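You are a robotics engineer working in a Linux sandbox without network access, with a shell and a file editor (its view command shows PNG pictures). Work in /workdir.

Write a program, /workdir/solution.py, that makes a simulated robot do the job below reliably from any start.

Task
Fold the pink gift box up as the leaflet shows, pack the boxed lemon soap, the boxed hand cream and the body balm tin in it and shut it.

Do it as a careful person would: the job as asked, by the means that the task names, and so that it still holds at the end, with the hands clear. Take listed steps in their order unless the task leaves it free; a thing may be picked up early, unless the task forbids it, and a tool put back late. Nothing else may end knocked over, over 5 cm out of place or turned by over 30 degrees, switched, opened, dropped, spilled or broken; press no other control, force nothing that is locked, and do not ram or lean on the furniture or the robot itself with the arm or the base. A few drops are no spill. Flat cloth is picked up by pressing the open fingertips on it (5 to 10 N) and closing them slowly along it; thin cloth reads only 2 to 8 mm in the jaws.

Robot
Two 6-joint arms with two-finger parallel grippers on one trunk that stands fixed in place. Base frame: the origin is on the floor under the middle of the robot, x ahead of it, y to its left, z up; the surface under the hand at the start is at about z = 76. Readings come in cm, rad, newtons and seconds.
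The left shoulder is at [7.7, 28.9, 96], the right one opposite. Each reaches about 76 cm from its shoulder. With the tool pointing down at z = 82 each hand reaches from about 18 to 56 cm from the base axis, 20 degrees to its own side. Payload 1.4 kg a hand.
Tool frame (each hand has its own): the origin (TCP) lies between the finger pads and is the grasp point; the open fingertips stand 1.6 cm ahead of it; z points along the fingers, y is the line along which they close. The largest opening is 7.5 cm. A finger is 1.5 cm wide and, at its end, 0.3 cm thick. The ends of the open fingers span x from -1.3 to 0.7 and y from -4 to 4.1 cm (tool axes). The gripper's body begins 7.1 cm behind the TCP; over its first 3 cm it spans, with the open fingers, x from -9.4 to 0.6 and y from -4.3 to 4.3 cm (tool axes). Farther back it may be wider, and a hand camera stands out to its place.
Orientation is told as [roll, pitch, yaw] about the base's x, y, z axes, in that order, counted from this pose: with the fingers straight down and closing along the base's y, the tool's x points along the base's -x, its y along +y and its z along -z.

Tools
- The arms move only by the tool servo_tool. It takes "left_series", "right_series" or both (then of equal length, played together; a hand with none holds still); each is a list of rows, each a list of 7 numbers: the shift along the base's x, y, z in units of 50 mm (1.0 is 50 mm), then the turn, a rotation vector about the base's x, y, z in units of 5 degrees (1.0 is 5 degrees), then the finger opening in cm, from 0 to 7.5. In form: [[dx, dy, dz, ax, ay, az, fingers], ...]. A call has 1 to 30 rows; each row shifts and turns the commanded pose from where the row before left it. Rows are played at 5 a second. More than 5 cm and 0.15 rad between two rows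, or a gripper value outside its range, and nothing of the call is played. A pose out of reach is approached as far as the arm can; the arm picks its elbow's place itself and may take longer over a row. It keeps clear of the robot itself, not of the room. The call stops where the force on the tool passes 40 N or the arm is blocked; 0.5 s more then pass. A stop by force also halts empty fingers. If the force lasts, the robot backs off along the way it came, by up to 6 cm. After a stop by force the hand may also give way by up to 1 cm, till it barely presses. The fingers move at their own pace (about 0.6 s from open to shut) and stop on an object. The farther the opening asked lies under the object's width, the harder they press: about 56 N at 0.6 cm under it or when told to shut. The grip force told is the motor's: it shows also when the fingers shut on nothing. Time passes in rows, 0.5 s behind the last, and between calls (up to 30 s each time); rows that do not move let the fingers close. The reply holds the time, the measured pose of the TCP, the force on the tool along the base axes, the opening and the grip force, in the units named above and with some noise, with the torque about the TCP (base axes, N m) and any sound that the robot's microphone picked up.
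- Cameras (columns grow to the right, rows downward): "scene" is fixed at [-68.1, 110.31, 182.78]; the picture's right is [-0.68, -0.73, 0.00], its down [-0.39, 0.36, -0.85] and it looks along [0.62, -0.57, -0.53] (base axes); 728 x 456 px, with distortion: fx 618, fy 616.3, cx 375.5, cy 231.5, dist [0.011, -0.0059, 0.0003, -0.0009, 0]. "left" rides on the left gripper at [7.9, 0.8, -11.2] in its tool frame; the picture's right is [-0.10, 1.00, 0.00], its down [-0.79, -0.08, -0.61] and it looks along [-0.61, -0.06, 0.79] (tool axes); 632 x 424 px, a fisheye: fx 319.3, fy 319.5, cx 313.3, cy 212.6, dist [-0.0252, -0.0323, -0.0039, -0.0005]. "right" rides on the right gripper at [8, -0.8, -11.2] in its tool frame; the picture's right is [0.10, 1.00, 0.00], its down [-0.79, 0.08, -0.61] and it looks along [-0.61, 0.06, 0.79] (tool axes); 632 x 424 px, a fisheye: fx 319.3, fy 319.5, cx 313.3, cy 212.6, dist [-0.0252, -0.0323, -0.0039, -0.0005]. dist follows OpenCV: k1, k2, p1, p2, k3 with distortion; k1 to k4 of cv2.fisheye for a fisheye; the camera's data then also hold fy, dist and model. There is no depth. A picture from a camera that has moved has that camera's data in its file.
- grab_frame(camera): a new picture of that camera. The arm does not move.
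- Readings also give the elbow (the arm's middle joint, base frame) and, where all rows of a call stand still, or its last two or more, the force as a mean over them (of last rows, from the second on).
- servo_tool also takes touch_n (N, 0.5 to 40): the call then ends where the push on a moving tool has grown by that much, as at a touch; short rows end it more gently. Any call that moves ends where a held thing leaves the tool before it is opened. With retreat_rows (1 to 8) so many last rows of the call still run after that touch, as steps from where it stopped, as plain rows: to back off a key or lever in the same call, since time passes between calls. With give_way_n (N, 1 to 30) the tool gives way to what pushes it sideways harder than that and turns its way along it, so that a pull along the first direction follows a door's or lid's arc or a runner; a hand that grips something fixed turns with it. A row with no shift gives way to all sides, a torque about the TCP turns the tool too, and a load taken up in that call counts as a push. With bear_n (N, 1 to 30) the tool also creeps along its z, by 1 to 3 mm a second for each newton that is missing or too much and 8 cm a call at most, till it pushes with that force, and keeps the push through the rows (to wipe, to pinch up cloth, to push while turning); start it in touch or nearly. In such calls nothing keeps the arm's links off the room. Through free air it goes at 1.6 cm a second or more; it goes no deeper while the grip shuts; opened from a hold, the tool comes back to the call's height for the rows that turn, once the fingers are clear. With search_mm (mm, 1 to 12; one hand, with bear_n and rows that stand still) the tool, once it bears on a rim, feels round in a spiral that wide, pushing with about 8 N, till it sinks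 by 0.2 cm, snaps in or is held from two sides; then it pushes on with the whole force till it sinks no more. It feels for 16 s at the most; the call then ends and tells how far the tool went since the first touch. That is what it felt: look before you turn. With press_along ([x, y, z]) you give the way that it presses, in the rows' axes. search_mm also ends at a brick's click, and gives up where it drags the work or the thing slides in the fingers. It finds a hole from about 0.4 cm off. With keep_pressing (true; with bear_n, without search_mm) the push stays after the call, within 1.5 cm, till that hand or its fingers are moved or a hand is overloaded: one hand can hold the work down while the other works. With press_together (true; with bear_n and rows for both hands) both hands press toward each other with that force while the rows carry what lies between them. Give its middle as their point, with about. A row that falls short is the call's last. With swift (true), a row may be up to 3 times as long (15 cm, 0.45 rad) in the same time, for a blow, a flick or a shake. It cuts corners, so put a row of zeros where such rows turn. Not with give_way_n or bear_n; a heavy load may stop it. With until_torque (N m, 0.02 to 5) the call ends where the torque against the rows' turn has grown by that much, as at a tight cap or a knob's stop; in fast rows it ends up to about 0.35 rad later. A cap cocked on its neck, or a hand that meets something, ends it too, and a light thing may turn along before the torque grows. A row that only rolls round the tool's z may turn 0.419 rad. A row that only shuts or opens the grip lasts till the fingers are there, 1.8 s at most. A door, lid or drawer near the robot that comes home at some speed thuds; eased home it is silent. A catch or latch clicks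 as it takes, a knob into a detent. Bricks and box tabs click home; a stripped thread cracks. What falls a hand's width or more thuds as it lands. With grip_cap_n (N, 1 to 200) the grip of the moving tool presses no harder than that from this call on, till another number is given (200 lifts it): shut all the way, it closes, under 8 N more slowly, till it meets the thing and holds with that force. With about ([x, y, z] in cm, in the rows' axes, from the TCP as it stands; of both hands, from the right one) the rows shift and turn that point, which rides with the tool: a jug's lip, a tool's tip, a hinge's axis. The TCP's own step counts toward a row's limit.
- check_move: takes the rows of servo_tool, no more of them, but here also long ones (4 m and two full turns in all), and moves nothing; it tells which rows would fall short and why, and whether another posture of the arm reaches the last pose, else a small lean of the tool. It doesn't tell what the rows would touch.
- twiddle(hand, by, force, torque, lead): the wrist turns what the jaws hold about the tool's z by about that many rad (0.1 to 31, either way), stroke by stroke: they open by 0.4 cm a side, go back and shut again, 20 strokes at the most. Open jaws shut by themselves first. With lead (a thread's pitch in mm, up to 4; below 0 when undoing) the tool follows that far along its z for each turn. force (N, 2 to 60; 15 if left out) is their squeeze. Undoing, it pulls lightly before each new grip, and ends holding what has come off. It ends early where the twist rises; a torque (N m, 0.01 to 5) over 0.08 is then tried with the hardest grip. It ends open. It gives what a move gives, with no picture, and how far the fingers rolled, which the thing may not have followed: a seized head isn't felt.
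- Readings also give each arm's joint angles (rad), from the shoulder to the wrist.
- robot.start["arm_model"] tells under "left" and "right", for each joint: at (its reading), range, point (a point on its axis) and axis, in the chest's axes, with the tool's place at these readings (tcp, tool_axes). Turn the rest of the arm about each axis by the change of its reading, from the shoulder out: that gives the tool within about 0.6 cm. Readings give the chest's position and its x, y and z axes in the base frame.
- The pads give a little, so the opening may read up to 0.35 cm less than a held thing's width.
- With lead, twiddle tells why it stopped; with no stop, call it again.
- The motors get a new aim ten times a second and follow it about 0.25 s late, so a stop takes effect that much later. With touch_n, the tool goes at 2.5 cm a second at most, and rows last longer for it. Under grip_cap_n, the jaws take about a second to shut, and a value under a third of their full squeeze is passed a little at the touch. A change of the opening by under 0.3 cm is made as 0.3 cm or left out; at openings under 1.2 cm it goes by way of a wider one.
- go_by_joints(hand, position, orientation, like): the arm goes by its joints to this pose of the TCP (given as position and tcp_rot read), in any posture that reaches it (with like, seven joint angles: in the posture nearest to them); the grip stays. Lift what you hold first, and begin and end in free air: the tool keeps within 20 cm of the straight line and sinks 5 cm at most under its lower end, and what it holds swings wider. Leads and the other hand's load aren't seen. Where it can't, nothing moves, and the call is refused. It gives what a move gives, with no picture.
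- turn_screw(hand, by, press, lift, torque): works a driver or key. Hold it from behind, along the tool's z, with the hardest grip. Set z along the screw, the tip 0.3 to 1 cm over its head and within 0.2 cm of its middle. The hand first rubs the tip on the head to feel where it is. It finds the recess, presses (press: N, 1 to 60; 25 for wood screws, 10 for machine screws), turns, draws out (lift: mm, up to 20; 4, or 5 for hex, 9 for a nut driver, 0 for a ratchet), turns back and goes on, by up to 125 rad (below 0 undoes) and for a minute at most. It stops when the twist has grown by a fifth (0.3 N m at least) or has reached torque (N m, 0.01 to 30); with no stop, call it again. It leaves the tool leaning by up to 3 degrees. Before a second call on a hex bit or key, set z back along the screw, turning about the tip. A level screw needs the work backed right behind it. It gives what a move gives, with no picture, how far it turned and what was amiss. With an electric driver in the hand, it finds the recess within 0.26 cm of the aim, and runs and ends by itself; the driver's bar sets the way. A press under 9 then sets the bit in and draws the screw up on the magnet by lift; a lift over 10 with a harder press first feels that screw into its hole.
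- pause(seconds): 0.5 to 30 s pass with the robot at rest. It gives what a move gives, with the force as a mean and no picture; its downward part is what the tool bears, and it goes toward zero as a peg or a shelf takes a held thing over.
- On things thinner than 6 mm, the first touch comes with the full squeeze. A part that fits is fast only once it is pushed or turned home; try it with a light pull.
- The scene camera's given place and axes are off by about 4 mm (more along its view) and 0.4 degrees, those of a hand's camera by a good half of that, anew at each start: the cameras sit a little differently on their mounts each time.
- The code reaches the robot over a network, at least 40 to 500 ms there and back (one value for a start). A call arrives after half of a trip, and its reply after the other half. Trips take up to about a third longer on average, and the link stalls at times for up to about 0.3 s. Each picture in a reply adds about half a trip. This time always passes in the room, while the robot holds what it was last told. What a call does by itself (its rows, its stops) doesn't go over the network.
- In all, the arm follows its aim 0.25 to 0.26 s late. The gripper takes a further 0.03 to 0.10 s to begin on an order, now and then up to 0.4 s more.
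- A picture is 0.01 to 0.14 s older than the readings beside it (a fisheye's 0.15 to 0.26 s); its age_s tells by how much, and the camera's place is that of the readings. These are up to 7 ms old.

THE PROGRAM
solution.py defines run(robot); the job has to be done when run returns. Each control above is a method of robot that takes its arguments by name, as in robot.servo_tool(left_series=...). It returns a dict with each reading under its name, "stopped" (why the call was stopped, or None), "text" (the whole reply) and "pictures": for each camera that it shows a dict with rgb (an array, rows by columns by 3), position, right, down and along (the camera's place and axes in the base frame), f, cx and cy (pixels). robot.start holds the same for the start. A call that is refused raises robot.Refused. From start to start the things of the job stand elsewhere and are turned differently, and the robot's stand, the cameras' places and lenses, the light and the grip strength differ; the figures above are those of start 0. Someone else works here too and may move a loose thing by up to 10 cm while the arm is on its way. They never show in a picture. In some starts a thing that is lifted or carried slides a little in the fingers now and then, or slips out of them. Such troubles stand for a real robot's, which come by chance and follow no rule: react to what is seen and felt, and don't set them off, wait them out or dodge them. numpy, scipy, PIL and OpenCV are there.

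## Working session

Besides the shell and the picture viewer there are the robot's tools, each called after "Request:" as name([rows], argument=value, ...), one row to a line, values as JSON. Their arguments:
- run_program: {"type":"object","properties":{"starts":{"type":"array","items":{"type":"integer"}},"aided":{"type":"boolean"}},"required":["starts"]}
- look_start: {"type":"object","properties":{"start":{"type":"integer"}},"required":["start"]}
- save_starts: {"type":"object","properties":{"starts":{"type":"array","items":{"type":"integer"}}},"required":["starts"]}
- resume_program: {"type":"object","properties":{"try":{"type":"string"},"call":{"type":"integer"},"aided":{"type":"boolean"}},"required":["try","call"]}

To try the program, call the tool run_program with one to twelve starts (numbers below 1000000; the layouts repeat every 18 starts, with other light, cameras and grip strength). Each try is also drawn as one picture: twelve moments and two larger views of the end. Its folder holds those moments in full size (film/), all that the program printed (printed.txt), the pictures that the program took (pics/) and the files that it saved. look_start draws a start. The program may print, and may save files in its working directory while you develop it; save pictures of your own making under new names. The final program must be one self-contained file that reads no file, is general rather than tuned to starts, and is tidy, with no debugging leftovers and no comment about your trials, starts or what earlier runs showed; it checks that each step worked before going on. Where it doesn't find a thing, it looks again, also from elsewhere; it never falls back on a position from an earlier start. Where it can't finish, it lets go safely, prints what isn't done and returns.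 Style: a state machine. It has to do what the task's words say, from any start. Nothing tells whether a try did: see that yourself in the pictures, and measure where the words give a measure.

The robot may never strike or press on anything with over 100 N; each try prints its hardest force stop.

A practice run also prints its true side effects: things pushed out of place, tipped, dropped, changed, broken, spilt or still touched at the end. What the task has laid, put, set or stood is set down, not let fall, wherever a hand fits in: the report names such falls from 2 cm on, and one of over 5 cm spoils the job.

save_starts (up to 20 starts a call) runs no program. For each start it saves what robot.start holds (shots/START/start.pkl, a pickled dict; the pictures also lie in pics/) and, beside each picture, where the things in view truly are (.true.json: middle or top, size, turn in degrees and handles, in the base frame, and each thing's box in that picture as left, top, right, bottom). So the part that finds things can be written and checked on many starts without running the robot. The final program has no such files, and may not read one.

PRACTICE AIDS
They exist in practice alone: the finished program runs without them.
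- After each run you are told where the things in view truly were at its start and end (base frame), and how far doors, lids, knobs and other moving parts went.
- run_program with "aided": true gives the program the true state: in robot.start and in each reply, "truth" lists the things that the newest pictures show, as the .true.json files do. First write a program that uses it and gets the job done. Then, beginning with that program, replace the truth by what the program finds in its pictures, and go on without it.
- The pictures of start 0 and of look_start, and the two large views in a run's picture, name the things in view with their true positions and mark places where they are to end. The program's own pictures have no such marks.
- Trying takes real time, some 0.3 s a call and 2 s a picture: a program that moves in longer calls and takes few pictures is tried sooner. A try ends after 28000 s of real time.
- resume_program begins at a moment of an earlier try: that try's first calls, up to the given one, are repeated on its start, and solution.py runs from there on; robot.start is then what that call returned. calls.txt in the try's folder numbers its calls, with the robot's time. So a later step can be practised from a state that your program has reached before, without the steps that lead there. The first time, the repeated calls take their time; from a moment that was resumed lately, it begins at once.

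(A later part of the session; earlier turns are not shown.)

Request:
run_program(starts=[0,1,2,9,10,16], aided=true)

```text
start 0: the program ran to its end; ended at 130 s after 96 calls; force stops 0; side effects: none; picture: runs/056_start0/film.png
truly, at the start (base frame, cm): pink gift box middle [43.7, -10.3, 76.1], turned 151.0 degrees; boxed lemon soap middle [68.1, -18.4, 78.3], turned 91.0 degrees; pink gift box inside top [43.7, -10.4, 76.3], turned 151.0 degrees; boxed hand cream middle [68.4, -4.4, 78.3], turned 91.0 degrees; body balm tin middle [68.7, 8.0, 78.2], turned 89.0 degrees; pink gift box lid middle [33.0, -29.4, 76.1], turned to -0.0 degrees (shut 90.0, open 0.0); pink gift box back wall middle [38.2, -20.0, 76.1], turned to -0.0 degrees (shut 90.0, open 0.0); pink gift box right front ear middle [39.1, 5.3, 76.1], turned to -0.0 degrees (shut 90.0, open 0.0); pink gift box right lid wing middle [23.5, -24.4, 76.1], turned to 0.0 degrees (shut 90.0, open 0.0); pink gift box left lid wing middle [42.1, -34.9, 76.1], turned to 0.0 degrees (shut 90.0, open 0.0); pink gift box right back ear middle [28.1, -14.2, 76.1], turned to 0.0 degrees (shut 90.0, open 0.0); pink gift box left back ear middle [48.4, -25.7, 76.1], turned to 0.0 degrees (shut 90.0, open 0.0); pink gift box lid flap middle [27.9, -38.3, 76.1], turned to 0.0 degrees (shut 90.0, open 0.0); pink gift box right side middle [33.5, -4.5, 76.1], turned to 0.0 degrees (shut 90.0, open 0.0); pink gift box front wall middle [49.3, -0.5, 76.1], turned to -0.0 degrees (shut 90.0, open 0.0); pink gift box wall top middle [50.7, 2.0, 76.1], turned to -0.0 degrees (shut 90.0, open 0.0)
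truly, at the end (base frame, cm): pink gift box middle [39.0, -10.2, 76.2], turned 153.0 degrees; boxed lemon soap middle [68.1, -18.4, 78.3], turned 91.0 degrees; pink gift box inside top [38.9, -10.3, 76.3], turned 153.0 degrees; boxed hand cream middle [68.4, -4.4, 78.3], turned 91.0 degrees; body balm tin middle [68.7, 8.0, 78.2], turned 89.0 degrees; pink gift box right side middle [28.6, -4.9, 76.2], turned to 0.2 degrees (shut 90.0, open 0.0); pink gift box right front ear middle [33.7, 5.2, 76.2], turned to -0.0 degrees (shut 90.0, open 0.0); pink gift box front wall middle [44.1, -0.1, 76.2], turned to 0.1 degrees (shut 90.0, open 0.0); pink gift box lid middle [29.1, -29.7, 76.1], turned to 0.0 degrees (shut 90.0, open 0.0); pink gift box left lid wing middle [38.5, -34.8, 76.2], turned to 0.1 degrees (shut 90.0, open 0.0); pink gift box lid flap middle [24.5, -38.9, 76.1], turned to 0.0 degrees (shut 90.0, open 0.0); pink gift box right back ear middle [23.5, -14.8, 76.2], turned to 0.1 degrees (shut 90.0, open 0.0); pink gift box wall top middle [45.4, 2.4, 76.2], turned to 0.0 degrees (shut 90.0, open 0.0); pink gift box inner wall middle [46.7, 5.0, 76.2], turned to 0.0 degrees (shut 90.0, open 0.0); pink gift box back wall middle [33.9, -20.2, 76.2], turned to -0.0 degrees (shut 90.0, open 0.0); pink gift box left back ear middle [44.4, -25.4, 76.2], turned to 0.1 degrees (shut 90.0, open 0.0)
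truly, parts that move: pink gift box lid turns from 90 (shut) to 0 (open) degrees: -0 at the start, -0 to -0 on the way, 0 at the end; pink gift box back wall turns from 90 (shut) to 0 (open) degrees: -0 at the start, -0 to -0 on the way, -0 at the end; pink gift box right front ear turns from 90 (shut) to 0 (open) degrees: -0 at the start, -0 to -0 on the way, -0 at the end; pink gift box right lid wing turns from 90 (shut) to 0 (open) degrees: 0 at the start, 0 to 0 on the way, 0 at the end; pink gift box left lid wing turns from 90 (shut) to 0 (open) degrees: 0 at the start, 0 to 0.1 on the way, 0.1 at the end; pink gift box right back ear turns from 90 (shut) to 0 (open) degrees: 0 at the start, 0 to 0.1 on the way, 0.1 at the end; pink gift box left back ear turns from 90 (shut) to 0 (open) degrees: 0 at the start, 0 to 0.1 on the way, 0.1 at the end; pink gift box lid flap turns from 90 (shut) to 0 (open) degrees: 0 at the start, 0 to 0 on the way, 0 at the end
  look@0 s 157/201 s0 e[ 0.2 -0.4 -0.7]? 
  look@0 l 230/257 s2 e[ 0.5 -0.4 -0.7]? 
  look@0 r 173/176 s1 e[ 0.6 -0.4 -0.6]? 
  look@3 l 98/117 s3 e[ 0.7 -0.1 -0.7] 
  look@5 l 146/185 s3 e[ 0.9  0.  -0.8] 
  look@7 l 107/130 s1 e[ 0.9  0.1 -0.8] 
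  look@9 l 132/145 s3 e[ 0.8  0.2 -0.8] 
  look@11 l 166/190 s0 e[ 0.9  0.2 -0.8] 
cal l [-0.4 -0.8 -0.1 -2.3 -1.2 -3.8  0.   0.1  0.1  0.5  0.6  0.5] [ 0.21  0.14 -0.1 ] [-0.3   0.01 -0.17]
  look@14 r 150/167 s2 e[ 0.7 -0.1 -1. ] 
  look@16 r 127/152 s1 e[ 0.6 -0.1 -1. ] 
  look@18 r 120/127 s1 e[ 0.6 -0.1 -1.1] 
  look@20 r 123/148 s0 e[ 0.6 -0.1 -1. ] 
cal r [-0.4 -0.4 -0.6 -0.4  0.7  3.4  0.   0.   0.1  0.5  0.5  0.5] [0.   0.22 0.18] [ 0.07 -0.12 -0.13]
  look@22 s 132/176 s0 e[ 0.6  0.  -1. ] 
## survey @22 t67  [ 43.7 -10.3 -29. ]
  look@24 r 106/126 s1 e[ 0.6 -0.  -1. ] 
  down r [-0.1 -5.2  0.4] F [-1 -2  8] g7.0  [ 43.7 -10.3 -29. ]
  dragged r [-3.3 -6.7  0.4] F [3 2 6] g7.0  [ 42.  -10.4 -29. ]
  wanted [ 38.6  -9.7 -15. ] [-3.9 -7.1  0.3]
  look@30 r 105/111 s10 e[ 0.6 -0.  -0.7] 
  look@32 r 109/121 s2 e[ 0.6 -0.  -0.8] 
  down r [-0.1 -5.2  0.4] F [ 1  0 12] g7.0  [ 41.9 -10.4 -29. ]
  dragged r [-3.  -6.4  0.4] F [ 6  2 10] g7.0  [ 40.  -10.2 -28. ]
  wanted [ 37.7  -9.7 -14.8] [-3.2 -6.6  0.3]
  look@38 r 111/122 s7 e[ 0.4  0.2 -0.1] 
  look@40 r 108/122 s2 e[ 0.4  0.1 -0.2] 
  down r [-0.2 -5.3  0.4] F [ 0 -2 13] g7.0  [ 40.  -10.2 -28. ]
  dragged r [-1.8 -5.7  0.4] F [ 3  3 10] g7.0  [ 39.1 -10.1 -27. ]
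  wanted [ 36.5  -9.5 -13.2] [-2.4 -6.2  0.3]
  look@46 r 109/119 s8 e[ 0.4  0.3 -0.1] 
pinch (np.float64(22.0), np.float64(0.71), 'left hand would fall short: row 1 (row 1: the arm would meet')
side (np.float64(24.0), np.float64(0.8), '')
side2 (np.float64(22.0), np.float64(0.88), '')
over (np.float64(24.0), np.float64(0.98), '')
over0 (np.float64(22.0), np.float64(1.08), '')
o45 (np.float64(20.0), np.float64(1.05), '')
o0 (np.float64(16.0), np.float64(0.85), '')
o-135 (np.float64(26.0), np.float64(0.67), '')
END calls 96 sim 113 real 87

start 1: the program ran to its end; ended at 104 s after 95 calls; force stops 0; side effects: none; picture: runs/056_start1/film.png
truly, at the start (base frame, cm): pink gift box middle [25.4, -6.9, 76.1], turned 172.0 degrees; boxed lemon soap middle [49.9, 7.8, 78.3], turned -89.0 degrees; pink gift box inside top [25.3, -7.1, 76.3], turned 172.0 degrees; boxed hand cream middle [49.7, -6.2, 78.3], turned -89.0 degrees; body balm tin middle [49.4, -18.7, 78.2], turned -91.0 degrees; pink gift box left back ear middle [35.3, -19.6, 76.1], turned to 0.0 degrees (shut 90.0, open 0.0); pink gift box left lid wing middle [32.7, -30.5, 76.1], turned to 0.0 degrees (shut 90.0, open 0.0); pink gift box back wall middle [23.7, -18.0, 76.1], turned to -0.0 degrees (shut 90.0, open 0.0); pink gift box inner wall middle [27.8, 9.9, 76.1], turned to -0.0 degrees (shut 90.0, open 0.0); pink gift box wall top middle [27.4, 7.1, 76.1], turned to -0.0 degrees (shut 90.0, open 0.0); pink gift box front wall middle [27.0, 4.2, 76.1], turned to -0.0 degrees (shut 90.0, open 0.0); pink gift box left side middle [37.0, -8.6, 76.1], turned to 0.0 degrees (shut 90.0, open 0.0); pink gift box lid middle [22.2, -28.6, 76.1], turned to -0.0 degrees (shut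 90.0, open 0.0); pink gift box right front ear middle [15.4, 5.9, 76.1], turned to -0.0 degrees (shut 90.0, open 0.0); pink gift box left front ear middle [38.6, 2.6, 76.1], turned to -0.0 degrees (shut 90.0, open 0.0); pink gift box lid flap middle [20.7, -38.7, 76.1], turned to 0.0 degrees (shut 90.0, open 0.0)
truly, at the end (base frame, cm): pink gift box middle [31.9, -8.6, 76.1], turned 176.0 degrees; boxed lemon soap middle [50.4, 7.8, 78.3], turned -90.0 degrees; pink gift box inside top [31.9, -8.8, 76.3], turned 176.0 degrees; boxed hand cream middle [50.0, -6.2, 78.3], turned -90.0 degrees; body balm tin middle [49.6, -18.7, 78.2], turned -92.0 degrees; pink gift box front wall middle [32.7, 2.6, 76.2], turned to 0.0 degrees (shut 90.0, open 0.0); pink gift box wall top middle [32.9, 5.5, 76.2], turned to 0.0 degrees (shut 90.0, open 0.0); pink gift box inner wall middle [33.1, 8.3, 76.2], turned to 0.0 degrees (shut 90.0, open 0.0); pink gift box right front ear middle [21.0, 3.4, 76.2], turned to -0.0 degrees (shut 90.0, open 0.0); pink gift box right side middle [20.2, -7.8, 76.2], turned to 0.3 degrees (shut 90.0, open 0.0); pink gift box left front ear middle [44.4, 1.8, 76.2], turned to 1.3 degrees (shut 90.0, open 0.0); pink gift box lid flap middle [29.7, -40.7, 76.1], turned to 0.0 degrees (shut 90.0, open 0.0); pink gift box lid middle [30.4, -30.5, 76.2], turned to -0.0 degrees (shut 90.0, open 0.0); pink gift box left side middle [43.6, -9.4, 76.2], turned to 0.4 degrees (shut 90.0, open 0.0); pink gift box left lid wing middle [41.1, -31.6, 76.2], turned to 0.1 degrees (shut 90.0, open 0.0); pink gift box right lid wing middle [19.8, -30.1, 76.2], turned to 0.2 degrees (shut 90.0, open 0.0)
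truly, parts that move: pink gift box left back ear turns from 90 (shut) to 0 (open) degrees: 0 at the start, 0 to 0.2 on the way, 0.2 at the end; pink gift box left lid wing turns from 90 (shut) to 0 (open) degrees: 0 at the start, 0 to 0.1 on the way, 0.1 at the end; pink gift box back wall turns from 90 (shut) to 0 (open) degrees: -0 at the start, -0 to 0.2 on the way, 0 at the end; pink gift box inner wall turns from 90 (shut) to 0 (open) degrees: -0 at the start, -0 to -0 on the way, 0 at the end; pink gift box wall top turns from 90 (shut) to 0 (open) degrees: -0 at the start, -0 to -0 on the way, 0 at the end; pink gift box front wall turns from 90 (shut) to 0 (open) degrees: -0 at the start, -0 to 0.1 on the way, 0 at the end; pink gift box left side turns from 90 (shut) to 0 (open) degrees: 0 at the start, 0 to 0.4 on the way, 0.4 at the end; pink gift box lid turns from 90 (shut) to 0 (open) degrees: -0 at the start, -0.2 to -0 on the way, -0 at the end
  look@0 s 67/210 s0 BAD e[-0.4 -0.1  2. ]? 
  look@0 l 139/172 s0 e[-0.1 -0.2  3. ]? 
  look@0 r 126/133 s1 e[-0.7 -0.2  1.4]? 
  look@3 l 47/56 s2 e[-0.8  0.4  0.7] 
  look@5 l 105/115 s2 e[-0.9  0.6  0.3] 
  look@7 l 74/164 s1 BAD e[-0.9  0.6  0.3] 
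  look@9 l 109/126 s2 e[-0.9  0.6  0.3] 
  look@11 l 113/171 s2 e[-0.8  0.5  0.2] 
cal l [-0.5 -0.8 -0.3  2.1  0.3 -4.   0.   0.1  0.1  0.5  0.6  0.5] [-0.41  0.09  0.23] [-0.37 -0.29  0.17]
  look@14 r 97/97 s2 e[-0.8  0.5  0.1] 
  look@16 r 80/143 s0 e[-0.8  0.5  0.1] 
  look@18 r 94/109 s3 e[-0.9  0.5 -0.1] 
  look@20 r 77/130 s2 e[-0.9  0.4 -0.1] 
cal r [ 1.4 -1.1  0.6  0.1  2.3  0.2  0.   0.1  0.1  0.4  0.5  0.6] [-0.09  0.11 -0.13] [ 0.2  -0.03  0.15]
  look@22 s 88/240 s1 BAD e[-0.9  0.3 -0.1] 
## survey @22 t62  [25.4 -6.9 -8. ]
  look@24 r 107/126 s1 e[-0.9  0.3 -0.1] 
  down r [-0.3 -5.3  0.4] F [-1 -2  8] g7.0  [25.4 -6.9 -8. ]
  dragged r [ 5.7 -6.   0.3] F [-3 -1  6] g7.0  [28.9 -7.7 -8. ]
  wanted [30.3 -8.3 -2.6] [ 6.4 -5.8  0.3]
  look@29 r 99/121 s3 e[-0.8  0.   0.7] 
  look@31 r 103/121 s4 e[-0.8  0.   0.7] 
  down r [-0.2 -5.4  0.3] F [-1 -2 11] g7.0  [28.9 -7.7 -8. ]
  dragged r [ 4.5 -5.9  0.2] F [-7 -1  8] g7.0 Ffe2 [31.6 -8.4 -6. ]
  wanted [33.  -9.  -0.1] [ 5.7 -5.5  0.3]
  look@37 r 97/121 s2 e[-0.7 -0.1  0.5] 
  look@39 r 99/120 s3 e[-0.7 -0.   0.5] 
  down r [-0.1 -5.4  0.4] F [-1 -2  9] g7.0 Ffe1? [31.5 -8.4 -6. ]
  dragged r [ 0.9 -5.8  0.3] F [-7 -1  9] g7.0 Ffe1 [31.9 -8.6 -4. ]
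  wanted [33.  -8.9 -0. ] [ 2.7 -5.3  0.3]
  look@45 r 82/121 s2 e[-0.6 -0.1  0.1] 
pinch (np.float64(22.0), np.float64(0.71), 'left hand would fall short: row 1 (row 1: the arm would meet')
side (np.float64(24.0), np.float64(0.8), '')
side2 (np.float64(22.0), np.float64(0.88), '')
over (np.float64(24.0), np.float64(0.98), '')
over0 (np.float64(22.0), np.float64(1.08), '')
o45 (np.float64(20.0), np.float64(1.05), '')
o0 (np.float64(16.0), np.float64(0.85), '')
o-135 (np.float64(26.0), np.float64(0.67), '')
END calls 95 sim 100 real 73

start 2: the program ran to its end; ended at 102 s after 96 calls; force stops 0; side effects: none; picture: runs/056_start2/film.png
truly, at the start (base frame, cm): pink gift box middle [34.8, 12.8, 76.1], turned -177.0 degrees; boxed lemon soap middle [56.8, -17.3, 78.3], turned 91.0 degrees; pink gift box inside top [34.8, 12.6, 76.3], turned -177.0 degrees; boxed hand cream middle [57.0, -3.3, 78.3], turned 91.0 degrees; body balm tin middle [57.2, 9.2, 78.2], turned 89.0 degrees; pink gift box right side middle [23.1, 12.2, 76.1], turned to 0.0 degrees (shut 90.0, open 0.0); pink gift box front wall middle [34.3, 24.0, 76.1], turned to -0.0 degrees (shut 90.0, open 0.0); pink gift box right front ear middle [22.6, 23.5, 76.1], turned to -0.0 degrees (shut 90.0, open 0.0); pink gift box back wall middle [35.4, 1.6, 76.1], turned to -0.0 degrees (shut 90.0, open 0.0); pink gift box wall top middle [34.2, 26.9, 76.1], turned to -0.0 degrees (shut 90.0, open 0.0); pink gift box right back ear middle [23.7, 1.1, 76.1], turned to 0.0 degrees (shut 90.0, open 0.0); pink gift box left side middle [46.5, 13.3, 76.1], turned to 0.0 degrees (shut 90.0, open 0.0); pink gift box inner wall middle [34.0, 29.7, 76.1], turned to -0.0 degrees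 (shut 90.0, open 0.0); pink gift box left front ear middle [46.0, 24.6, 76.1], turned to -0.0 degrees (shut 90.0, open 0.0); pink gift box left back ear middle [47.0, 2.2, 76.1], turned to 0.0 degrees (shut 90.0, open 0.0); pink gift box lid middle [35.9, -9.1, 76.1], turned to 0.0 degrees (shut 90.0, open 0.0)
truly, at the end (base frame, cm): pink gift box middle [34.2, 3.6, 76.2], turned -179.0 degrees; boxed lemon soap middle [56.8, -17.3, 78.3], turned 91.0 degrees; pink gift box inside top [34.2, 3.4, 76.3], turned -179.0 degrees; boxed hand cream middle [57.0, -3.3, 78.3], turned 91.0 degrees; body balm tin middle [57.2, 9.2, 78.2], turned 89.0 degrees; pink gift box right side middle [22.4, 3.4, 76.2], turned to 0.1 degrees (shut 90.0, open 0.0); pink gift box back wall middle [34.3, -7.7, 76.1], turned to 0.0 degrees (shut 90.0, open 0.0); pink gift box right back ear middle [22.6, -7.8, 76.2], turned to 0.1 degrees (shut 90.0, open 0.0); pink gift box front wall middle [34.0, 14.8, 76.2], turned to -0.0 degrees (shut 90.0, open 0.0); pink gift box lid flap middle [34.6, -28.6, 76.1], turned to 0.0 degrees (shut 90.0, open 0.0); pink gift box right front ear middle [22.3, 14.7, 76.2], turned to -0.0 degrees (shut 90.0, open 0.0); pink gift box left side middle [45.9, 3.7, 76.2], turned to 0.3 degrees (shut 90.0, open 0.0); pink gift box wall top middle [34.0, 17.7, 76.1], turned to 0.0 degrees (shut 90.0, open 0.0); pink gift box left back ear middle [46.0, -7.4, 76.2], turned to 0.2 degrees (shut 90.0, open 0.0); pink gift box lid middle [34.5, -18.4, 76.1], turned to 0.0 degrees (shut 90.0, open 0.0); pink gift box right lid wing middle [23.8, -18.8, 76.2], turned to 0.1 degrees (shut 90.0, open 0.0)
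truly, parts that move: pink gift box right side turns from 90 (shut) to 0 (open) degrees: 0 at the start, 0 to 0.1 on the way, 0.1 at the end; pink gift box front wall turns from 90 (shut) to 0 (open) degrees: -0 at the start, -0 to 0.6 on the way, -0 at the end; pink gift box right front ear turns from 90 (shut) to 0 (open) degrees: -0 at the start, -0 to -0 on the way, -0 at the end; pink gift box back wall turns from 90 (shut) to 0 (open) degrees: -0 at the start, -0 to 0.2 on the way, 0 at the end; pink gift box wall top turns from 90 (shut) to 0 (open) degrees: -0 at the start, -0 to -0 on the way, 0 at the end; pink gift box right back ear turns from 90 (shut) to 0 (open) degrees: 0 at the start, 0 to 0.1 on the way, 0.1 at the end; pink gift box left side turns from 90 (shut) to 0 (open) degrees: 0 at the start, 0 to 0.3 on the way, 0.3 at the end; pink gift box inner wall turns from 90 (shut) to 0 (open) degrees: -0 at the start, -0 to -0 on the way, 0 at the end
  look@0 s 206/208 s3 e[-0.7 -0.4 -0.2]? 
  look@0 l 185/194 s1 e[-0.4 -0.2 -0.2]? 
  look@0 r 163/173 s2 e[-0.2 -0.2 -0. ]? 
  look@3 l 136/145 s4 e[ 0.1 -0.1 -0.2] 
  look@5 l 157/168 s8 e[ 0.2  0.3 -0.3] 
  look@7 l 133/137 s6 e[ 0.2  0.3 -0.3] 
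  look@9 l 138/154 s2 e[ 0.3  0.3 -0.4] 
  look@11 l 158/169 s0 e[ 0.3  0.3 -0.4] 
cal l [-0.3 -0.5 -0.3 -0.2  0.5 -1.   0.   0.1  0.1  0.3  0.5  0.6] [-0.38 -0.16  0.21] [-0.14 -0.12 -0.01]
  look@14 r 141/156 s2 e[ 0.2  0.2 -0.4] 
  look@16 r 98/107 s2 e[ 0.3  0.2 -0.3] 
  look@18 r 131/158 s4 e[ 0.3  0.2 -0.2] 
  look@20 r 153/170 s1 e[ 0.3  0.2 -0.2] 
cal r [ 0.1 -1.3  0.4 -1.8 -0.2  1.5  0.   0.1  0.1  0.4  0.5  0.6] [-0.09  0.19  0.28] [-0.09  0.03  0.07]
  look@22 s 222/226 s0 e[ 0.3  0.3 -0.2] 
## survey @22 t58  [34.8 12.8  3. ]
  look@24 r 110/126 s1 e[ 0.3  0.3 -0.2] 
  down r [-0.1 -5.3  0.5] F [2 1 8] g7.0  [34.8 12.8  3. ]
  dragged r [ -0.5 -10.2   0.6] F [2 5 7] g7.0  [34.5  9.9  2. ]
  wanted [34.5  7.1  2.1] [ -0.9 -10.9   0.3]
  look@30 r 94/115 s2 e[ 0.5 -0.1  0.3] 
  look@32 r 107/123 s3 e[ 0.4 -0.   0.4] 
  down r [-0.1 -5.2  0.6] F [ 0 -2 11] g7.0  [34.5  9.9  2. ]
  dragged r [ -0.4 -10.6   0.6] F [ 0  6 10] g7.0  [34.3  6.9  1. ]
  wanted [34.3  3.9  1.7] [ -0.9 -10.9   0.3]
  look@38 r 98/118 s2 e[ 0.3 -0.1  0.2] 
  look@40 r 110/127 s2 e[0.4 0.1 0.2] 
  down r [-0.2 -5.3  0.5] F [ 0 -1 11] g7.0  [34.3  6.8  1. ]
  dragged r [ -0.2 -10.3   0.6] F [ 0  6 12] g7.0  [34.2  3.6  1. ]
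  wanted [34.   1.   0.7] [ -0.8 -11.    0.3]
  look@46 r 97/120 s2 e[ 0.3 -0.1 -0.2] 
pinch (np.float64(22.0), np.float64(0.71), 'left hand would fall short: row 1 (row 1: the arm would meet')
side (np.float64(24.0), np.float64(0.8), '')
side2 (np.float64(22.0), np.float64(0.88), '')
over (np.float64(24.0), np.float64(0.98), '')
over0 (np.float64(22.0), np.float64(1.08), '')
o45 (np.float64(20.0), np.float64(1.05), '')
o0 (np.float64(16.0), np.float64(0.85), '')
o-135 (np.float64(26.0), np.float64(0.67), '')
END calls 96 sim 100 real 76

start 9: the program ran to its end; ended at 105 s after 95 calls; force stops 0; side effects: none; picture: runs/056_start9/film.png
truly, at the start (base frame, cm): pink gift box middle [26.3, 5.5, 76.1], turned -175.0 degrees; boxed lemon soap middle [49.7, -7.5, 78.3], turned 83.0 degrees; pink gift box inside top [26.3, 5.3, 76.3], turned -175.0 degrees; boxed hand cream middle [52.0, 6.3, 78.3], turned 83.0 degrees; body balm tin middle [54.0, 18.7, 78.2], turned 81.0 degrees; pink gift box back wall middle [27.2, -5.7, 76.1], turned to -0.0 degrees (shut 90.0, open 0.0); pink gift box inner wall middle [24.9, 22.4, 76.1], turned to -0.0 degrees (shut 90.0, open 0.0); pink gift box lid middle [28.1, -16.4, 76.1], turned to 0.0 degrees (shut 90.0, open 0.0); pink gift box left front ear middle [37.0, 17.7, 76.1], turned to -0.0 degrees (shut 90.0, open 0.0); pink gift box wall top middle [25.1, 19.6, 76.1], turned to -0.0 degrees (shut 90.0, open 0.0); pink gift box front wall middle [25.3, 16.7, 76.1], turned to -0.0 degrees (shut 90.0, open 0.0); pink gift box right back ear middle [15.6, -6.6, 76.1], turned to 0.0 degrees (shut 90.0, open 0.0); pink gift box left back ear middle [38.9, -4.7, 76.1], turned to 0.0 degrees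 (shut 90.0, open 0.0); pink gift box right lid wing middle [17.5, -17.6, 76.1], turned to 0.0 degrees (shut 90.0, open 0.0); pink gift box left lid wing middle [38.8, -15.8, 76.1], turned to 0.0 degrees (shut 90.0, open 0.0); pink gift box right side middle [14.6, 4.5, 76.1], turned to 0.0 degrees (shut 90.0, open 0.0)
truly, at the end (base frame, cm): pink gift box middle [30.9, -1.9, 76.1], turned -178.0 degrees; boxed lemon soap middle [49.7, -7.5, 78.3], turned 83.0 degrees; pink gift box inside top [30.9, -2.0, 76.3], turned -178.0 degrees; boxed hand cream middle [52.0, 6.3, 78.3], turned 83.0 degrees; body balm tin middle [54.0, 18.7, 78.2], turned 81.0 degrees; pink gift box front wall middle [30.5, 9.3, 76.2], turned to 0.0 degrees (shut 90.0, open 0.0); pink gift box wall top middle [30.4, 12.2, 76.2], turned to 0.0 degrees (shut 90.0, open 0.0); pink gift box right side middle [19.2, -2.3, 76.2], turned to 0.2 degrees (shut 90.0, open 0.0); pink gift box left side middle [42.6, -1.5, 76.2], turned to 0.3 degrees (shut 90.0, open 0.0); pink gift box inner wall middle [30.3, 15.1, 76.2], turned to -0.0 degrees (shut 90.0, open 0.0); pink gift box right front ear middle [18.9, 9.0, 76.2], turned to -0.0 degrees (shut 90.0, open 0.0); pink gift box left front ear middle [42.2, 9.8, 76.2], turned to -0.0 degrees (shut 90.0, open 0.0); pink gift box lid flap middle [32.1, -34.0, 76.1], turned to 0.0 degrees (shut 90.0, open 0.0); pink gift box back wall middle [31.3, -13.1, 76.2], turned to 0.0 degrees (shut 90.0, open 0.0); pink gift box lid middle [31.7, -23.8, 76.2], turned to -0.0 degrees (shut 90.0, open 0.0); pink gift box right back ear middle [19.6, -13.4, 76.2], turned to 0.3 degrees (shut 90.0, open 0.0)
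truly, parts that move: pink gift box back wall turns from 90 (shut) to 0 (open) degrees: -0 at the start, -0 to -0 on the way, 0 at the end; pink gift box inner wall turns from 90 (shut) to 0 (open) degrees: -0 at the start, -0 to -0 on the way, -0 at the end; pink gift box lid turns from 90 (shut) to 0 (open) degrees: 0 at the start, 0 to 0 on the way, -0 at the end; pink gift box left front ear turns from 90 (shut) to 0 (open) degrees: -0 at the start, -0 to -0 on the way, -0 at the end; pink gift box wall top turns from 90 (shut) to 0 (open) degrees: -0 at the start, -0 to -0 on the way, 0 at the end; pink gift box front wall turns from 90 (shut) to 0 (open) degrees: -0 at the start, -0 to -0 on the way, 0 at the end; pink gift box right back ear turns from 90 (shut) to 0 (open) degrees: 0 at the start, 0 to 0.3 on the way, 0.3 at the end; pink gift box left back ear turns from 90 (shut) to 0 (open) degrees: 0 at the start, 0 to 0.2 on the way, 0.2 at the end
  look@0 s 115/215 s1 BAD e[-0.3  3.5 -2. ]? 
  look@0 l 130/137 s2 e[-1.   0.3 -4. ]? 
  look@0 r 150/174 s1 e[-0.6  0.3 -3. ]? 
  look@3 l 77/87 s1 e[-0.5  0.2 -3.1] 
  look@5 l 125/137 s4 e[-0.1 -0.5 -2.7] 
  look@7 l 86/138 s2 e[-0.2 -0.5 -2.4] 
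  look@9 l 127/138 s7 e[-0.3 -0.6 -1.8] 
  look@11 l 130/176 s1 e[-0.3 -0.6 -1.6] 
cal l [ 0.   0.  -0.9  0.5 -2.   3.3  0.   0.1  0.1  0.6  0.5  0.5] [ 0.14  0.15 -0.14] [-0.67  0.12 -0.13]
  look@14 r 124/138 s1 e[-0.4 -0.6 -1.5] 
  look@16 r 101/160 s4 e[-0.7 -0.9 -2. ] 
  look@18 r 92/116 s2 e[-0.7 -0.8 -2. ] 
  look@20 r 90/140 s1 e[-0.7 -0.8 -2.1] 
cal r [-1.3 -0.5  1.1  2.9  2.7 -1.7  0.   0.   0.1  0.6  0.5  0.5] [-0.27 -0.06  0.56] [-0.05 -0.1   0.34]
  look@22 s 112/214 s4 BAD e[-0.7 -0.9 -2.2] 
## survey @22 t62  [26.3  5.5  5. ]
  look@24 r 101/122 s1 e[-0.7 -0.9 -2.2] 
  down r [-0.1 -5.3  0.4] F [ 0 -2  7] g7.0  [26.3  5.5  5. ]
  dragged r [ 2.1 -9.9  0.3] F [0 4 7] g7.0  [27.5  3.4  4. ]
  wanted [28.4 -0.6  1.7] [  2.5 -10.4   0.3]
  look@29 r 97/114 s2 e[-0.7 -1.3 -2. ] 
  look@31 r 101/119 s7 e[-0.8 -1.3 -2. ] 
  down r [-0.2 -5.2  0.4] F [ 0 -1 12] g7.0  [27.5  3.3  4. ]
  dragged r [  2.4 -10.1   0.3] F [-2  5  8] g7.0  [29.3  0.7  3. ]
  wanted [29.7 -3.2  1. ] [  2.7 -10.3   0.3]
  look@37 r 96/113 s2 e[-0.8 -1.6 -2.5] 
  look@39 r 102/118 s3 e[-0.9 -1.5 -2.5] 
  down r [-0.2 -5.3  0.4] F [ 0 -1 11] g7.0  [29.3  0.7  3. ]
  dragged r [ 2.3 -9.9  0.3] F [-1  5  9] g7.0  [30.9 -1.8  2. ]
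  wanted [31.3 -6.   0.1] [  2.9 -10.3   0.3]
  look@45 r 90/112 s3 e[-1.  -1.7 -2.2] 
pinch (np.float64(22.0), np.float64(0.71), 'left hand would fall short: row 1 (row 1: the arm would meet')
side (np.float64(24.0), np.float64(0.8), '')
side2 (np.float64(22.0), np.float64(0.88), '')
over (np.float64(24.0), np.float64(0.98), '')
over0 (np.float64(22.0), np.float64(1.08), '')
o45 (np.float64(20.0), np.float64(1.05), '')
o0 (np.float64(16.0), np.float64(0.85), '')
o-135 (np.float64(26.0), np.float64(0.67), '')
END calls 95 sim 100 real 77

start 10: the program ran to its end; ended at 103 s after 96 calls; force stops 0; side effects: none; picture: runs/056_start10/film.png
truly, at the start (base frame, cm): pink gift box middle [37.6, 6.0, 76.1], turned 151.0 degrees; boxed lemon soap middle [62.5, 15.8, 78.3], turned -86.0 degrees; pink gift box inside top [37.5, 5.9, 76.3], turned 151.0 degrees; boxed hand cream middle [62.9, 1.8, 78.3], turned -86.0 degrees; body balm tin middle [63.2, -10.7, 78.2], turned -88.0 degrees; pink gift box lid middle [26.9, -13.1, 76.1], turned to -0.0 degrees (shut 90.0, open 0.0); pink gift box back wall middle [32.1, -3.8, 76.1], turned to -0.0 degrees (shut 90.0, open 0.0); pink gift box right lid wing middle [17.4, -8.2, 76.1], turned to 0.0 degrees (shut 90.0, open 0.0); pink gift box right back ear middle [21.9, 2.0, 76.1], turned to 0.0 degrees (shut 90.0, open 0.0); pink gift box left lid wing middle [36.0, -18.6, 76.1], turned to 0.0 degrees (shut 90.0, open 0.0); pink gift box lid flap middle [21.9, -22.1, 76.1], turned to 0.0 degrees (shut 90.0, open 0.0); pink gift box right front ear middle [32.8, 21.5, 76.1], turned to -0.0 degrees (shut 90.0, open 0.0); pink gift box right side middle [27.3, 11.7, 76.1], turned to 0.0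 degrees (shut 90.0, open 0.0); pink gift box left back ear middle [42.3, -9.4, 76.1], turned to 0.0 degrees (shut 90.0, open 0.0); pink gift box front wall middle [43.0, 15.8, 76.1], turned to -0.0 degrees (shut 90.0, open 0.0); pink gift box wall top middle [44.4, 18.3, 76.1], turned to -0.0 degrees (shut 90.0, open 0.0)
truly, at the end (base frame, cm): pink gift box middle [36.1, -3.7, 76.1], turned 158.0 degrees; boxed lemon soap middle [62.5, 15.8, 78.3], turned -86.0 degrees; pink gift box inside top [36.0, -3.9, 76.3], turned 158.0 degrees; boxed hand cream middle [62.9, 1.8, 78.3], turned -86.0 degrees; body balm tin middle [63.2, -10.7, 78.2], turned -88.0 degrees; pink gift box right side middle [25.2, 0.6, 76.2], turned to 0.3 degrees (shut 90.0, open 0.0); pink gift box right front ear middle [29.4, 11.1, 76.2], turned to -0.0 degrees (shut 90.0, open 0.0); pink gift box front wall middle [40.3, 6.7, 76.2], turned to 0.0 degrees (shut 90.0, open 0.0); pink gift box right back ear middle [21.0, -9.7, 76.2], turned to 0.2 degrees (shut 90.0, open 0.0); pink gift box wall top middle [41.3, 9.4, 76.2], turned to 0.1 degrees (shut 90.0, open 0.0); pink gift box back wall middle [31.9, -14.2, 76.1], turned to 0.0 degrees (shut 90.0, open 0.0); pink gift box left lid wing middle [37.7, -28.4, 76.2], turned to 0.1 degrees (shut 90.0, open 0.0); pink gift box lid flap middle [24.1, -33.6, 76.1], turned to -0.0 degrees (shut 90.0, open 0.0); pink gift box inner wall middle [42.4, 12.0, 76.2], turned to 0.1 degrees (shut 90.0, open 0.0); pink gift box left side middle [46.9, -8.1, 76.2], turned to 0.3 degrees (shut 90.0, open 0.0); pink gift box lid middle [27.9, -24.1, 76.1], turned to -0.0 degrees (shut 90.0, open 0.0)
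truly, parts that move: pink gift box lid turns from 90 (shut) to 0 (open) degrees: -0 at the start, -0 to -0 on the way, -0 at the end; pink gift box back wall turns from 90 (shut) to 0 (open) degrees: -0 at the start, -0 to -0 on the way, 0 at the end; pink gift box right lid wing turns from 90 (shut) to 0 (open) degrees: 0 at the start, 0 to 0.1 on the way, 0.1 at the end; pink gift box right back ear turns from 90 (shut) to 0 (open) degrees: 0 at the start, 0 to 0.2 on the way, 0.2 at the end; pink gift box left lid wing turns from 90 (shut) to 0 (open) degrees: 0 at the start, 0 to 0.1 on the way, 0.1 at the end; pink gift box lid flap turns from 90 (shut) to 0 (open) degrees: 0 at the start, 0 to 0 on the way, -0 at the end; pink gift box right front ear turns from 90 (shut) to 0 (open) degrees: -0 at the start, -0 to -0 on the way, -0 at the end; pink gift box right side turns from 90 (shut) to 0 (open) degrees: 0 at the start, 0 to 0.3 on the way, 0.3 at the end
  look@0 s 142/204 s0 e[ 1.2  0.1 -0.2]? 
  look@0 l 218/253 s2 e[0.2 0.5 0.1]? 
  look@0 r 182/189 s3 e[-0.3  0.5  0.1]? 
  look@3 l 109/128 s2 e[-0.5  0.5  0.2] 
  look@5 l 137/152 s2 e[-0.3  0.6  0.1] 
  look@7 l 138/168 s2 e[-0.3  0.4  0.1] 
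  look@9 l 120/128 s2 e[-0.3  0.4  0.1] 
  look@11 l 156/173 s0 e[-0.3  0.4  0.1] 
cal l [-0.1 -0.5 -0.2  1.4  1.1 -1.1  0.   0.1  0.1  0.5  0.6  0.5] [ 0.09 -0.15 -0.13] [-0.31  0.03  0.07]
  look@14 r 145/159 s2 e[-0.4  0.3  0. ] 
  look@16 r 111/151 s3 e[-0.5  0.2 -0.1] 
  look@18 r 90/101 s4 e[-0.7  0.2 -0.2] 
  look@20 r 127/159 s2 e[-0.7  0.2 -0.3] 
cal r [-1.6  0.7 -0.9  3.4 -2.  -0.2  0.   0.   0.1  0.6  0.5  0.5] [ 0.01 -0.    0.1 ] [ 0.41 -0.03 -0.06]
  look@22 s 143/220 s0 e[-0.7  0.2 -0.2] 
## survey @22 t60  [ 37.6   6.  -29. ]
  look@24 r 105/123 s7 e[-0.8  0.1 -0.3] 
  down r [-0.  -5.4  0.3] F [0 0 5] g7.0  [ 37.6   6.  -29. ]
  dragged r [  2.1 -10.6   0.4] F [-1  4  7] g7.0  [ 37.2   2.4 -28. ]
  wanted [ 35.3   0.3 -18.1] [  2.5 -10.7   0.3]
  look@30 r 101/114 s4 e[-1.  -0.7  0.4] 
  look@32 r 105/122 s6 e[-1.  -0.5  0.3] 
  down r [-0.1 -5.3  0.4] F [ 1  0 11] g7.0  [ 37.2   2.3 -28. ]
  dragged r [  2.1 -10.7   0.4] F [-3  4 11] g7.0  [ 36.5  -0.8 -24. ]
  wanted [ 34.5  -3.9 -12.8] [  2.4 -10.7   0.3]
  look@38 r 100/112 s6 e[-1.  -0.6 -0.3] 
  look@40 r 107/123 s5 e[-1.1 -0.4 -0.4] 
  down r [-0.  -5.5  0.4] F [ 1 -1 11] g7.0  [ 36.5  -0.9 -24. ]
  dragged r [ 1.3 -9.7  0.4] F [-1  6 11] g7.0  [ 36.1  -3.7 -22. ]
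  wanted [33.9 -5.9 -9.4] [ 1.8 -9.7  0.3]
  look@46 r 109/124 s6 e[-1.1 -0.7  0.1] 
pinch (np.float64(22.0), np.float64(0.71), 'left hand would fall short: row 1 (row 1: the arm would meet')
side (np.float64(24.0), np.float64(0.8), '')
side2 (np.float64(22.0), np.float64(0.88), '')
over (np.float64(24.0), np.float64(0.98), '')
over0 (np.float64(22.0), np.float64(1.08), '')
o45 (np.float64(20.0), np.float64(1.05), '')
o0 (np.float64(16.0), np.float64(0.85), '')
o-135 (np.float64(26.0), np.float64(0.67), '')
END calls 96 sim 100 real 73

start 16: the program ran to its end; ended at 125 s after 96 calls; force stops 0; side effects: none; picture: runs/056_start16/film.png
truly, at the start (base frame, cm): pink gift box middle [29.8, -14.9, 76.1], turned -160.0 degrees; boxed lemon soap middle [56.6, 7.1, 78.3], turned -85.0 degrees; pink gift box inside top [29.9, -15.1, 76.3], turned -160.0 degrees; boxed hand cream middle [57.4, -6.9, 78.3], turned -85.0 degrees; body balm tin middle [58.0, -19.3, 78.2], turned -87.0 degrees; gift box leaflet middle [45.3, 37.7, 89.3], turned -85.0 degrees; pink gift box back wall middle [33.8, -25.5, 76.1], turned to -0.0 degrees (shut 90.0, open 0.0); pink gift box right back ear middle [22.8, -29.5, 76.1], turned to 0.0 degrees (shut 90.0, open 0.0); pink gift box left back ear middle [44.7, -21.3, 76.1], turned to 0.0 degrees (shut 90.0, open 0.0); pink gift box lid middle [37.5, -35.5, 76.1], turned to 0.0 degrees (shut 90.0, open 0.0); pink gift box right side middle [18.8, -19.0, 76.1], turned to 0.0 degrees (shut 90.0, open 0.0); pink gift box left side middle [40.8, -10.8, 76.1], turned to 0.0 degrees (shut 90.0, open 0.0); pink gift box right lid wing middle [27.6, -39.5, 76.1], turned to 0.0 degrees (shut 90.0, open 0.0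); pink gift box left lid wing middle [47.6, -32.1, 76.1], turned to 0.0 degrees (shut 90.0, open 0.0); pink gift box front wall middle [25.9, -4.4, 76.1], turned to -0.0 degrees (shut 90.0, open 0.0); pink gift box wall top middle [24.9, -1.7, 76.1], turned to -0.0 degrees (shut 90.0, open 0.0)
truly, at the end (base frame, cm): pink gift box middle [32.1, -10.2, 76.1], turned -164.0 degrees; boxed lemon soap middle [56.6, 7.1, 78.3], turned -85.0 degrees; pink gift box inside top [32.1, -10.4, 76.3], turned -164.0 degrees; boxed hand cream middle [57.4, -6.9, 78.3], turned -85.0 degrees; body balm tin middle [58.0, -19.3, 78.2], turned -87.0 degrees; pink gift box front wall middle [29.0, 0.6, 76.2], turned to 0.1 degrees (shut 90.0, open 0.0); pink gift box wall top middle [28.2, 3.3, 76.2], turned to 0.0 degrees (shut 90.0, open 0.0); pink gift box inner wall middle [27.5, 6.1, 76.2], turned to 0.0 degrees (shut 90.0, open 0.0); pink gift box left front ear middle [40.3, 3.8, 76.2], turned to -0.0 degrees (shut 90.0, open 0.0); pink gift box right front ear middle [17.7, -2.6, 76.2], turned to 0.0 degrees (shut 90.0, open 0.0); pink gift box right lid wing middle [27.8, -34.6, 76.2], turned to 0.1 degrees (shut 90.0, open 0.0); pink gift box lid middle [38.0, -31.3, 76.2], turned to -0.0 degrees (shut 90.0, open 0.0); pink gift box left side middle [43.3, -7.1, 76.2], turned to 0.2 degrees (shut 90.0, open 0.0); pink gift box lid flap middle [40.8, -41.2, 76.1], turned to 0.0 degrees (shut 90.0, open 0.0); pink gift box right side middle [20.8, -13.4, 76.2], turned to 0.2 degrees (shut 90.0, open 0.0); pink gift box right back ear middle [23.8, -24.2, 76.2], turned to 0.2 degrees (shut 90.0, open 0.0)
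truly, parts that move: pink gift box back wall turns from 90 (shut) to 0 (open) degrees: -0 at the start, -0 to -0 on the way, 0 at the end; pink gift box right back ear turns from 90 (shut) to 0 (open) degrees: 0 at the start, 0 to 0.2 on the way, 0.2 at the end; pink gift box left back ear turns from 90 (shut) to 0 (open) degrees: 0 at the start, 0 to 0.2 on the way, 0.2 at the end; pink gift box lid turns from 90 (shut) to 0 (open) degrees: 0 at the start, 0 to 0 on the way, -0 at the end; pink gift box right side turns from 90 (shut) to 0 (open) degrees: 0 at the start, 0 to 0.2 on the way, 0.2 at the end; pink gift box left side turns from 90 (shut) to 0 (open) degrees: 0 at the start, 0 to 0.2 on the way, 0.2 at the end; pink gift box right lid wing turns from 90 (shut) to 0 (open) degrees: 0 at the start, 0 to 0.1 on the way, 0.1 at the end; pink gift box left lid wing turns from 90 (shut) to 0 (open) degrees: 0 at the start, 0 to 0.1 on the way, 0.1 at the end
  look@0 s 179/233 s0 e[-0.1  0.2  0.4]? 
  look@0 l 98/104 s1 e[0.1 0.2 0.4]? 
  look@0 r 171/176 s1 e[-0.3 -0.   0.2]? 
  look@3 l 40/42 s0 e[-0.2 -0.1  0.2] 
  look@5 l 118/129 s2 e[-0.  -0.   0.2] 
  look@7 l 74/101 s2 e[ 0.  -0.   0.2] 
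  look@9 l 165/182 s2 e[0.  0.  0.2] 
  look@11 l 176/211 s1 e[0.  0.  0.2] 
cal l [ 0.5 -0.6 -0.4 -0.3  1.7 -0.   0.   0.1  0.   0.6  0.6  0.5] [0.22 0.16 0.17] [-0.24 -0.01  0.15]
  look@14 r 138/154 s2 e[-0.2 -0.1  0.1] 
  look@16 r 89/124 s2 e[-0.3 -0.1 -0.1] 
  look@18 r 80/100 s1 e[-0.4 -0.1 -0.1] 
  look@20 r 84/116 s2 e[-0.6 -0.2 -0.3] 
cal r [-0.3  0.1 -0.4  2.   1.8  0.1  0.   0.   0.1  0.4  0.5  0.5] [-0.2   0.12 -0.01] [ 0.01 -0.14 -0.12]
  look@22 s 182/242 s0 e[-0.6 -0.3 -0.3] 
## survey @22 t67  [ 29.8 -14.9  20. ]
  look@24 r 102/121 s0 e[-0.6 -0.3 -0.3] 
  down r [-0.2 -5.   0.3] F [ 0 -1  7] g7.0  [ 29.8 -14.9  20. ]
  dragged r [ 2.5 -1.5  0.3] F [-2 -3  6] g7.0  [ 30.6 -13.1  19. ]
  wanted [ 32.1 -10.5   4.7] [ 3.  -1.4  0.3]
  look@30 r 104/122 s8 e[-0.7 -0.3 -1.2] 
  look@32 r 104/120 s2 e[-0.7 -0.3 -1.3] 
  down r [-0.3 -5.1  0.3] F [ 3  0 10] g7.0  [ 30.6 -13.1  19. ]
  dragged r [ 2.3 -2.1  0.3] F [-3 -4  9] g7.0  [ 31.6 -11.3  17. ]
  wanted [32.5 -9.8  2.7] [ 2.3 -2.1  0.3]
  look@38 r 109/125 s7 e[-0.7 -0.3 -1.1] 
  look@40 r 101/118 s2 e[-0.7 -0.3 -1.2] 
  down r [-0.3 -5.   0.3] F [-1 -1 11] g7.0  [ 31.6 -11.3  17. ]
  dragged r [ 0.5 -3.   0.3] F [-3 -3  9] g7.0  [ 32.  -10.3  16. ]
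  wanted [32.9 -9.2  0.8] [ 1.3 -3.1  0.3]
  look@46 r 111/129 s7 e[-0.8 -0.4 -0.9] 
pinch (np.float64(22.0), np.float64(0.71), 'left hand would fall short: row 1 (row 1: the arm would meet')
side (np.float64(24.0), np.float64(0.8), '')
side2 (np.float64(22.0), np.float64(0.88), '')
over (np.float64(24.0), np.float64(0.98), '')
over0 (np.float64(22.0), np.float64(1.08), '')
o45 (np.float64(20.0), np.float64(1.05), '')
o0 (np.float64(16.0), np.float64(0.85), '')
o-135 (np.float64(26.0), np.float64(0.67), '')
END calls 96 sim 111 real 86
```

```bash
cd /workdir/runs; ls | tail -6
```

```text
056_start0
056_start1
056_start10
056_start16
056_start2
056_start9
```

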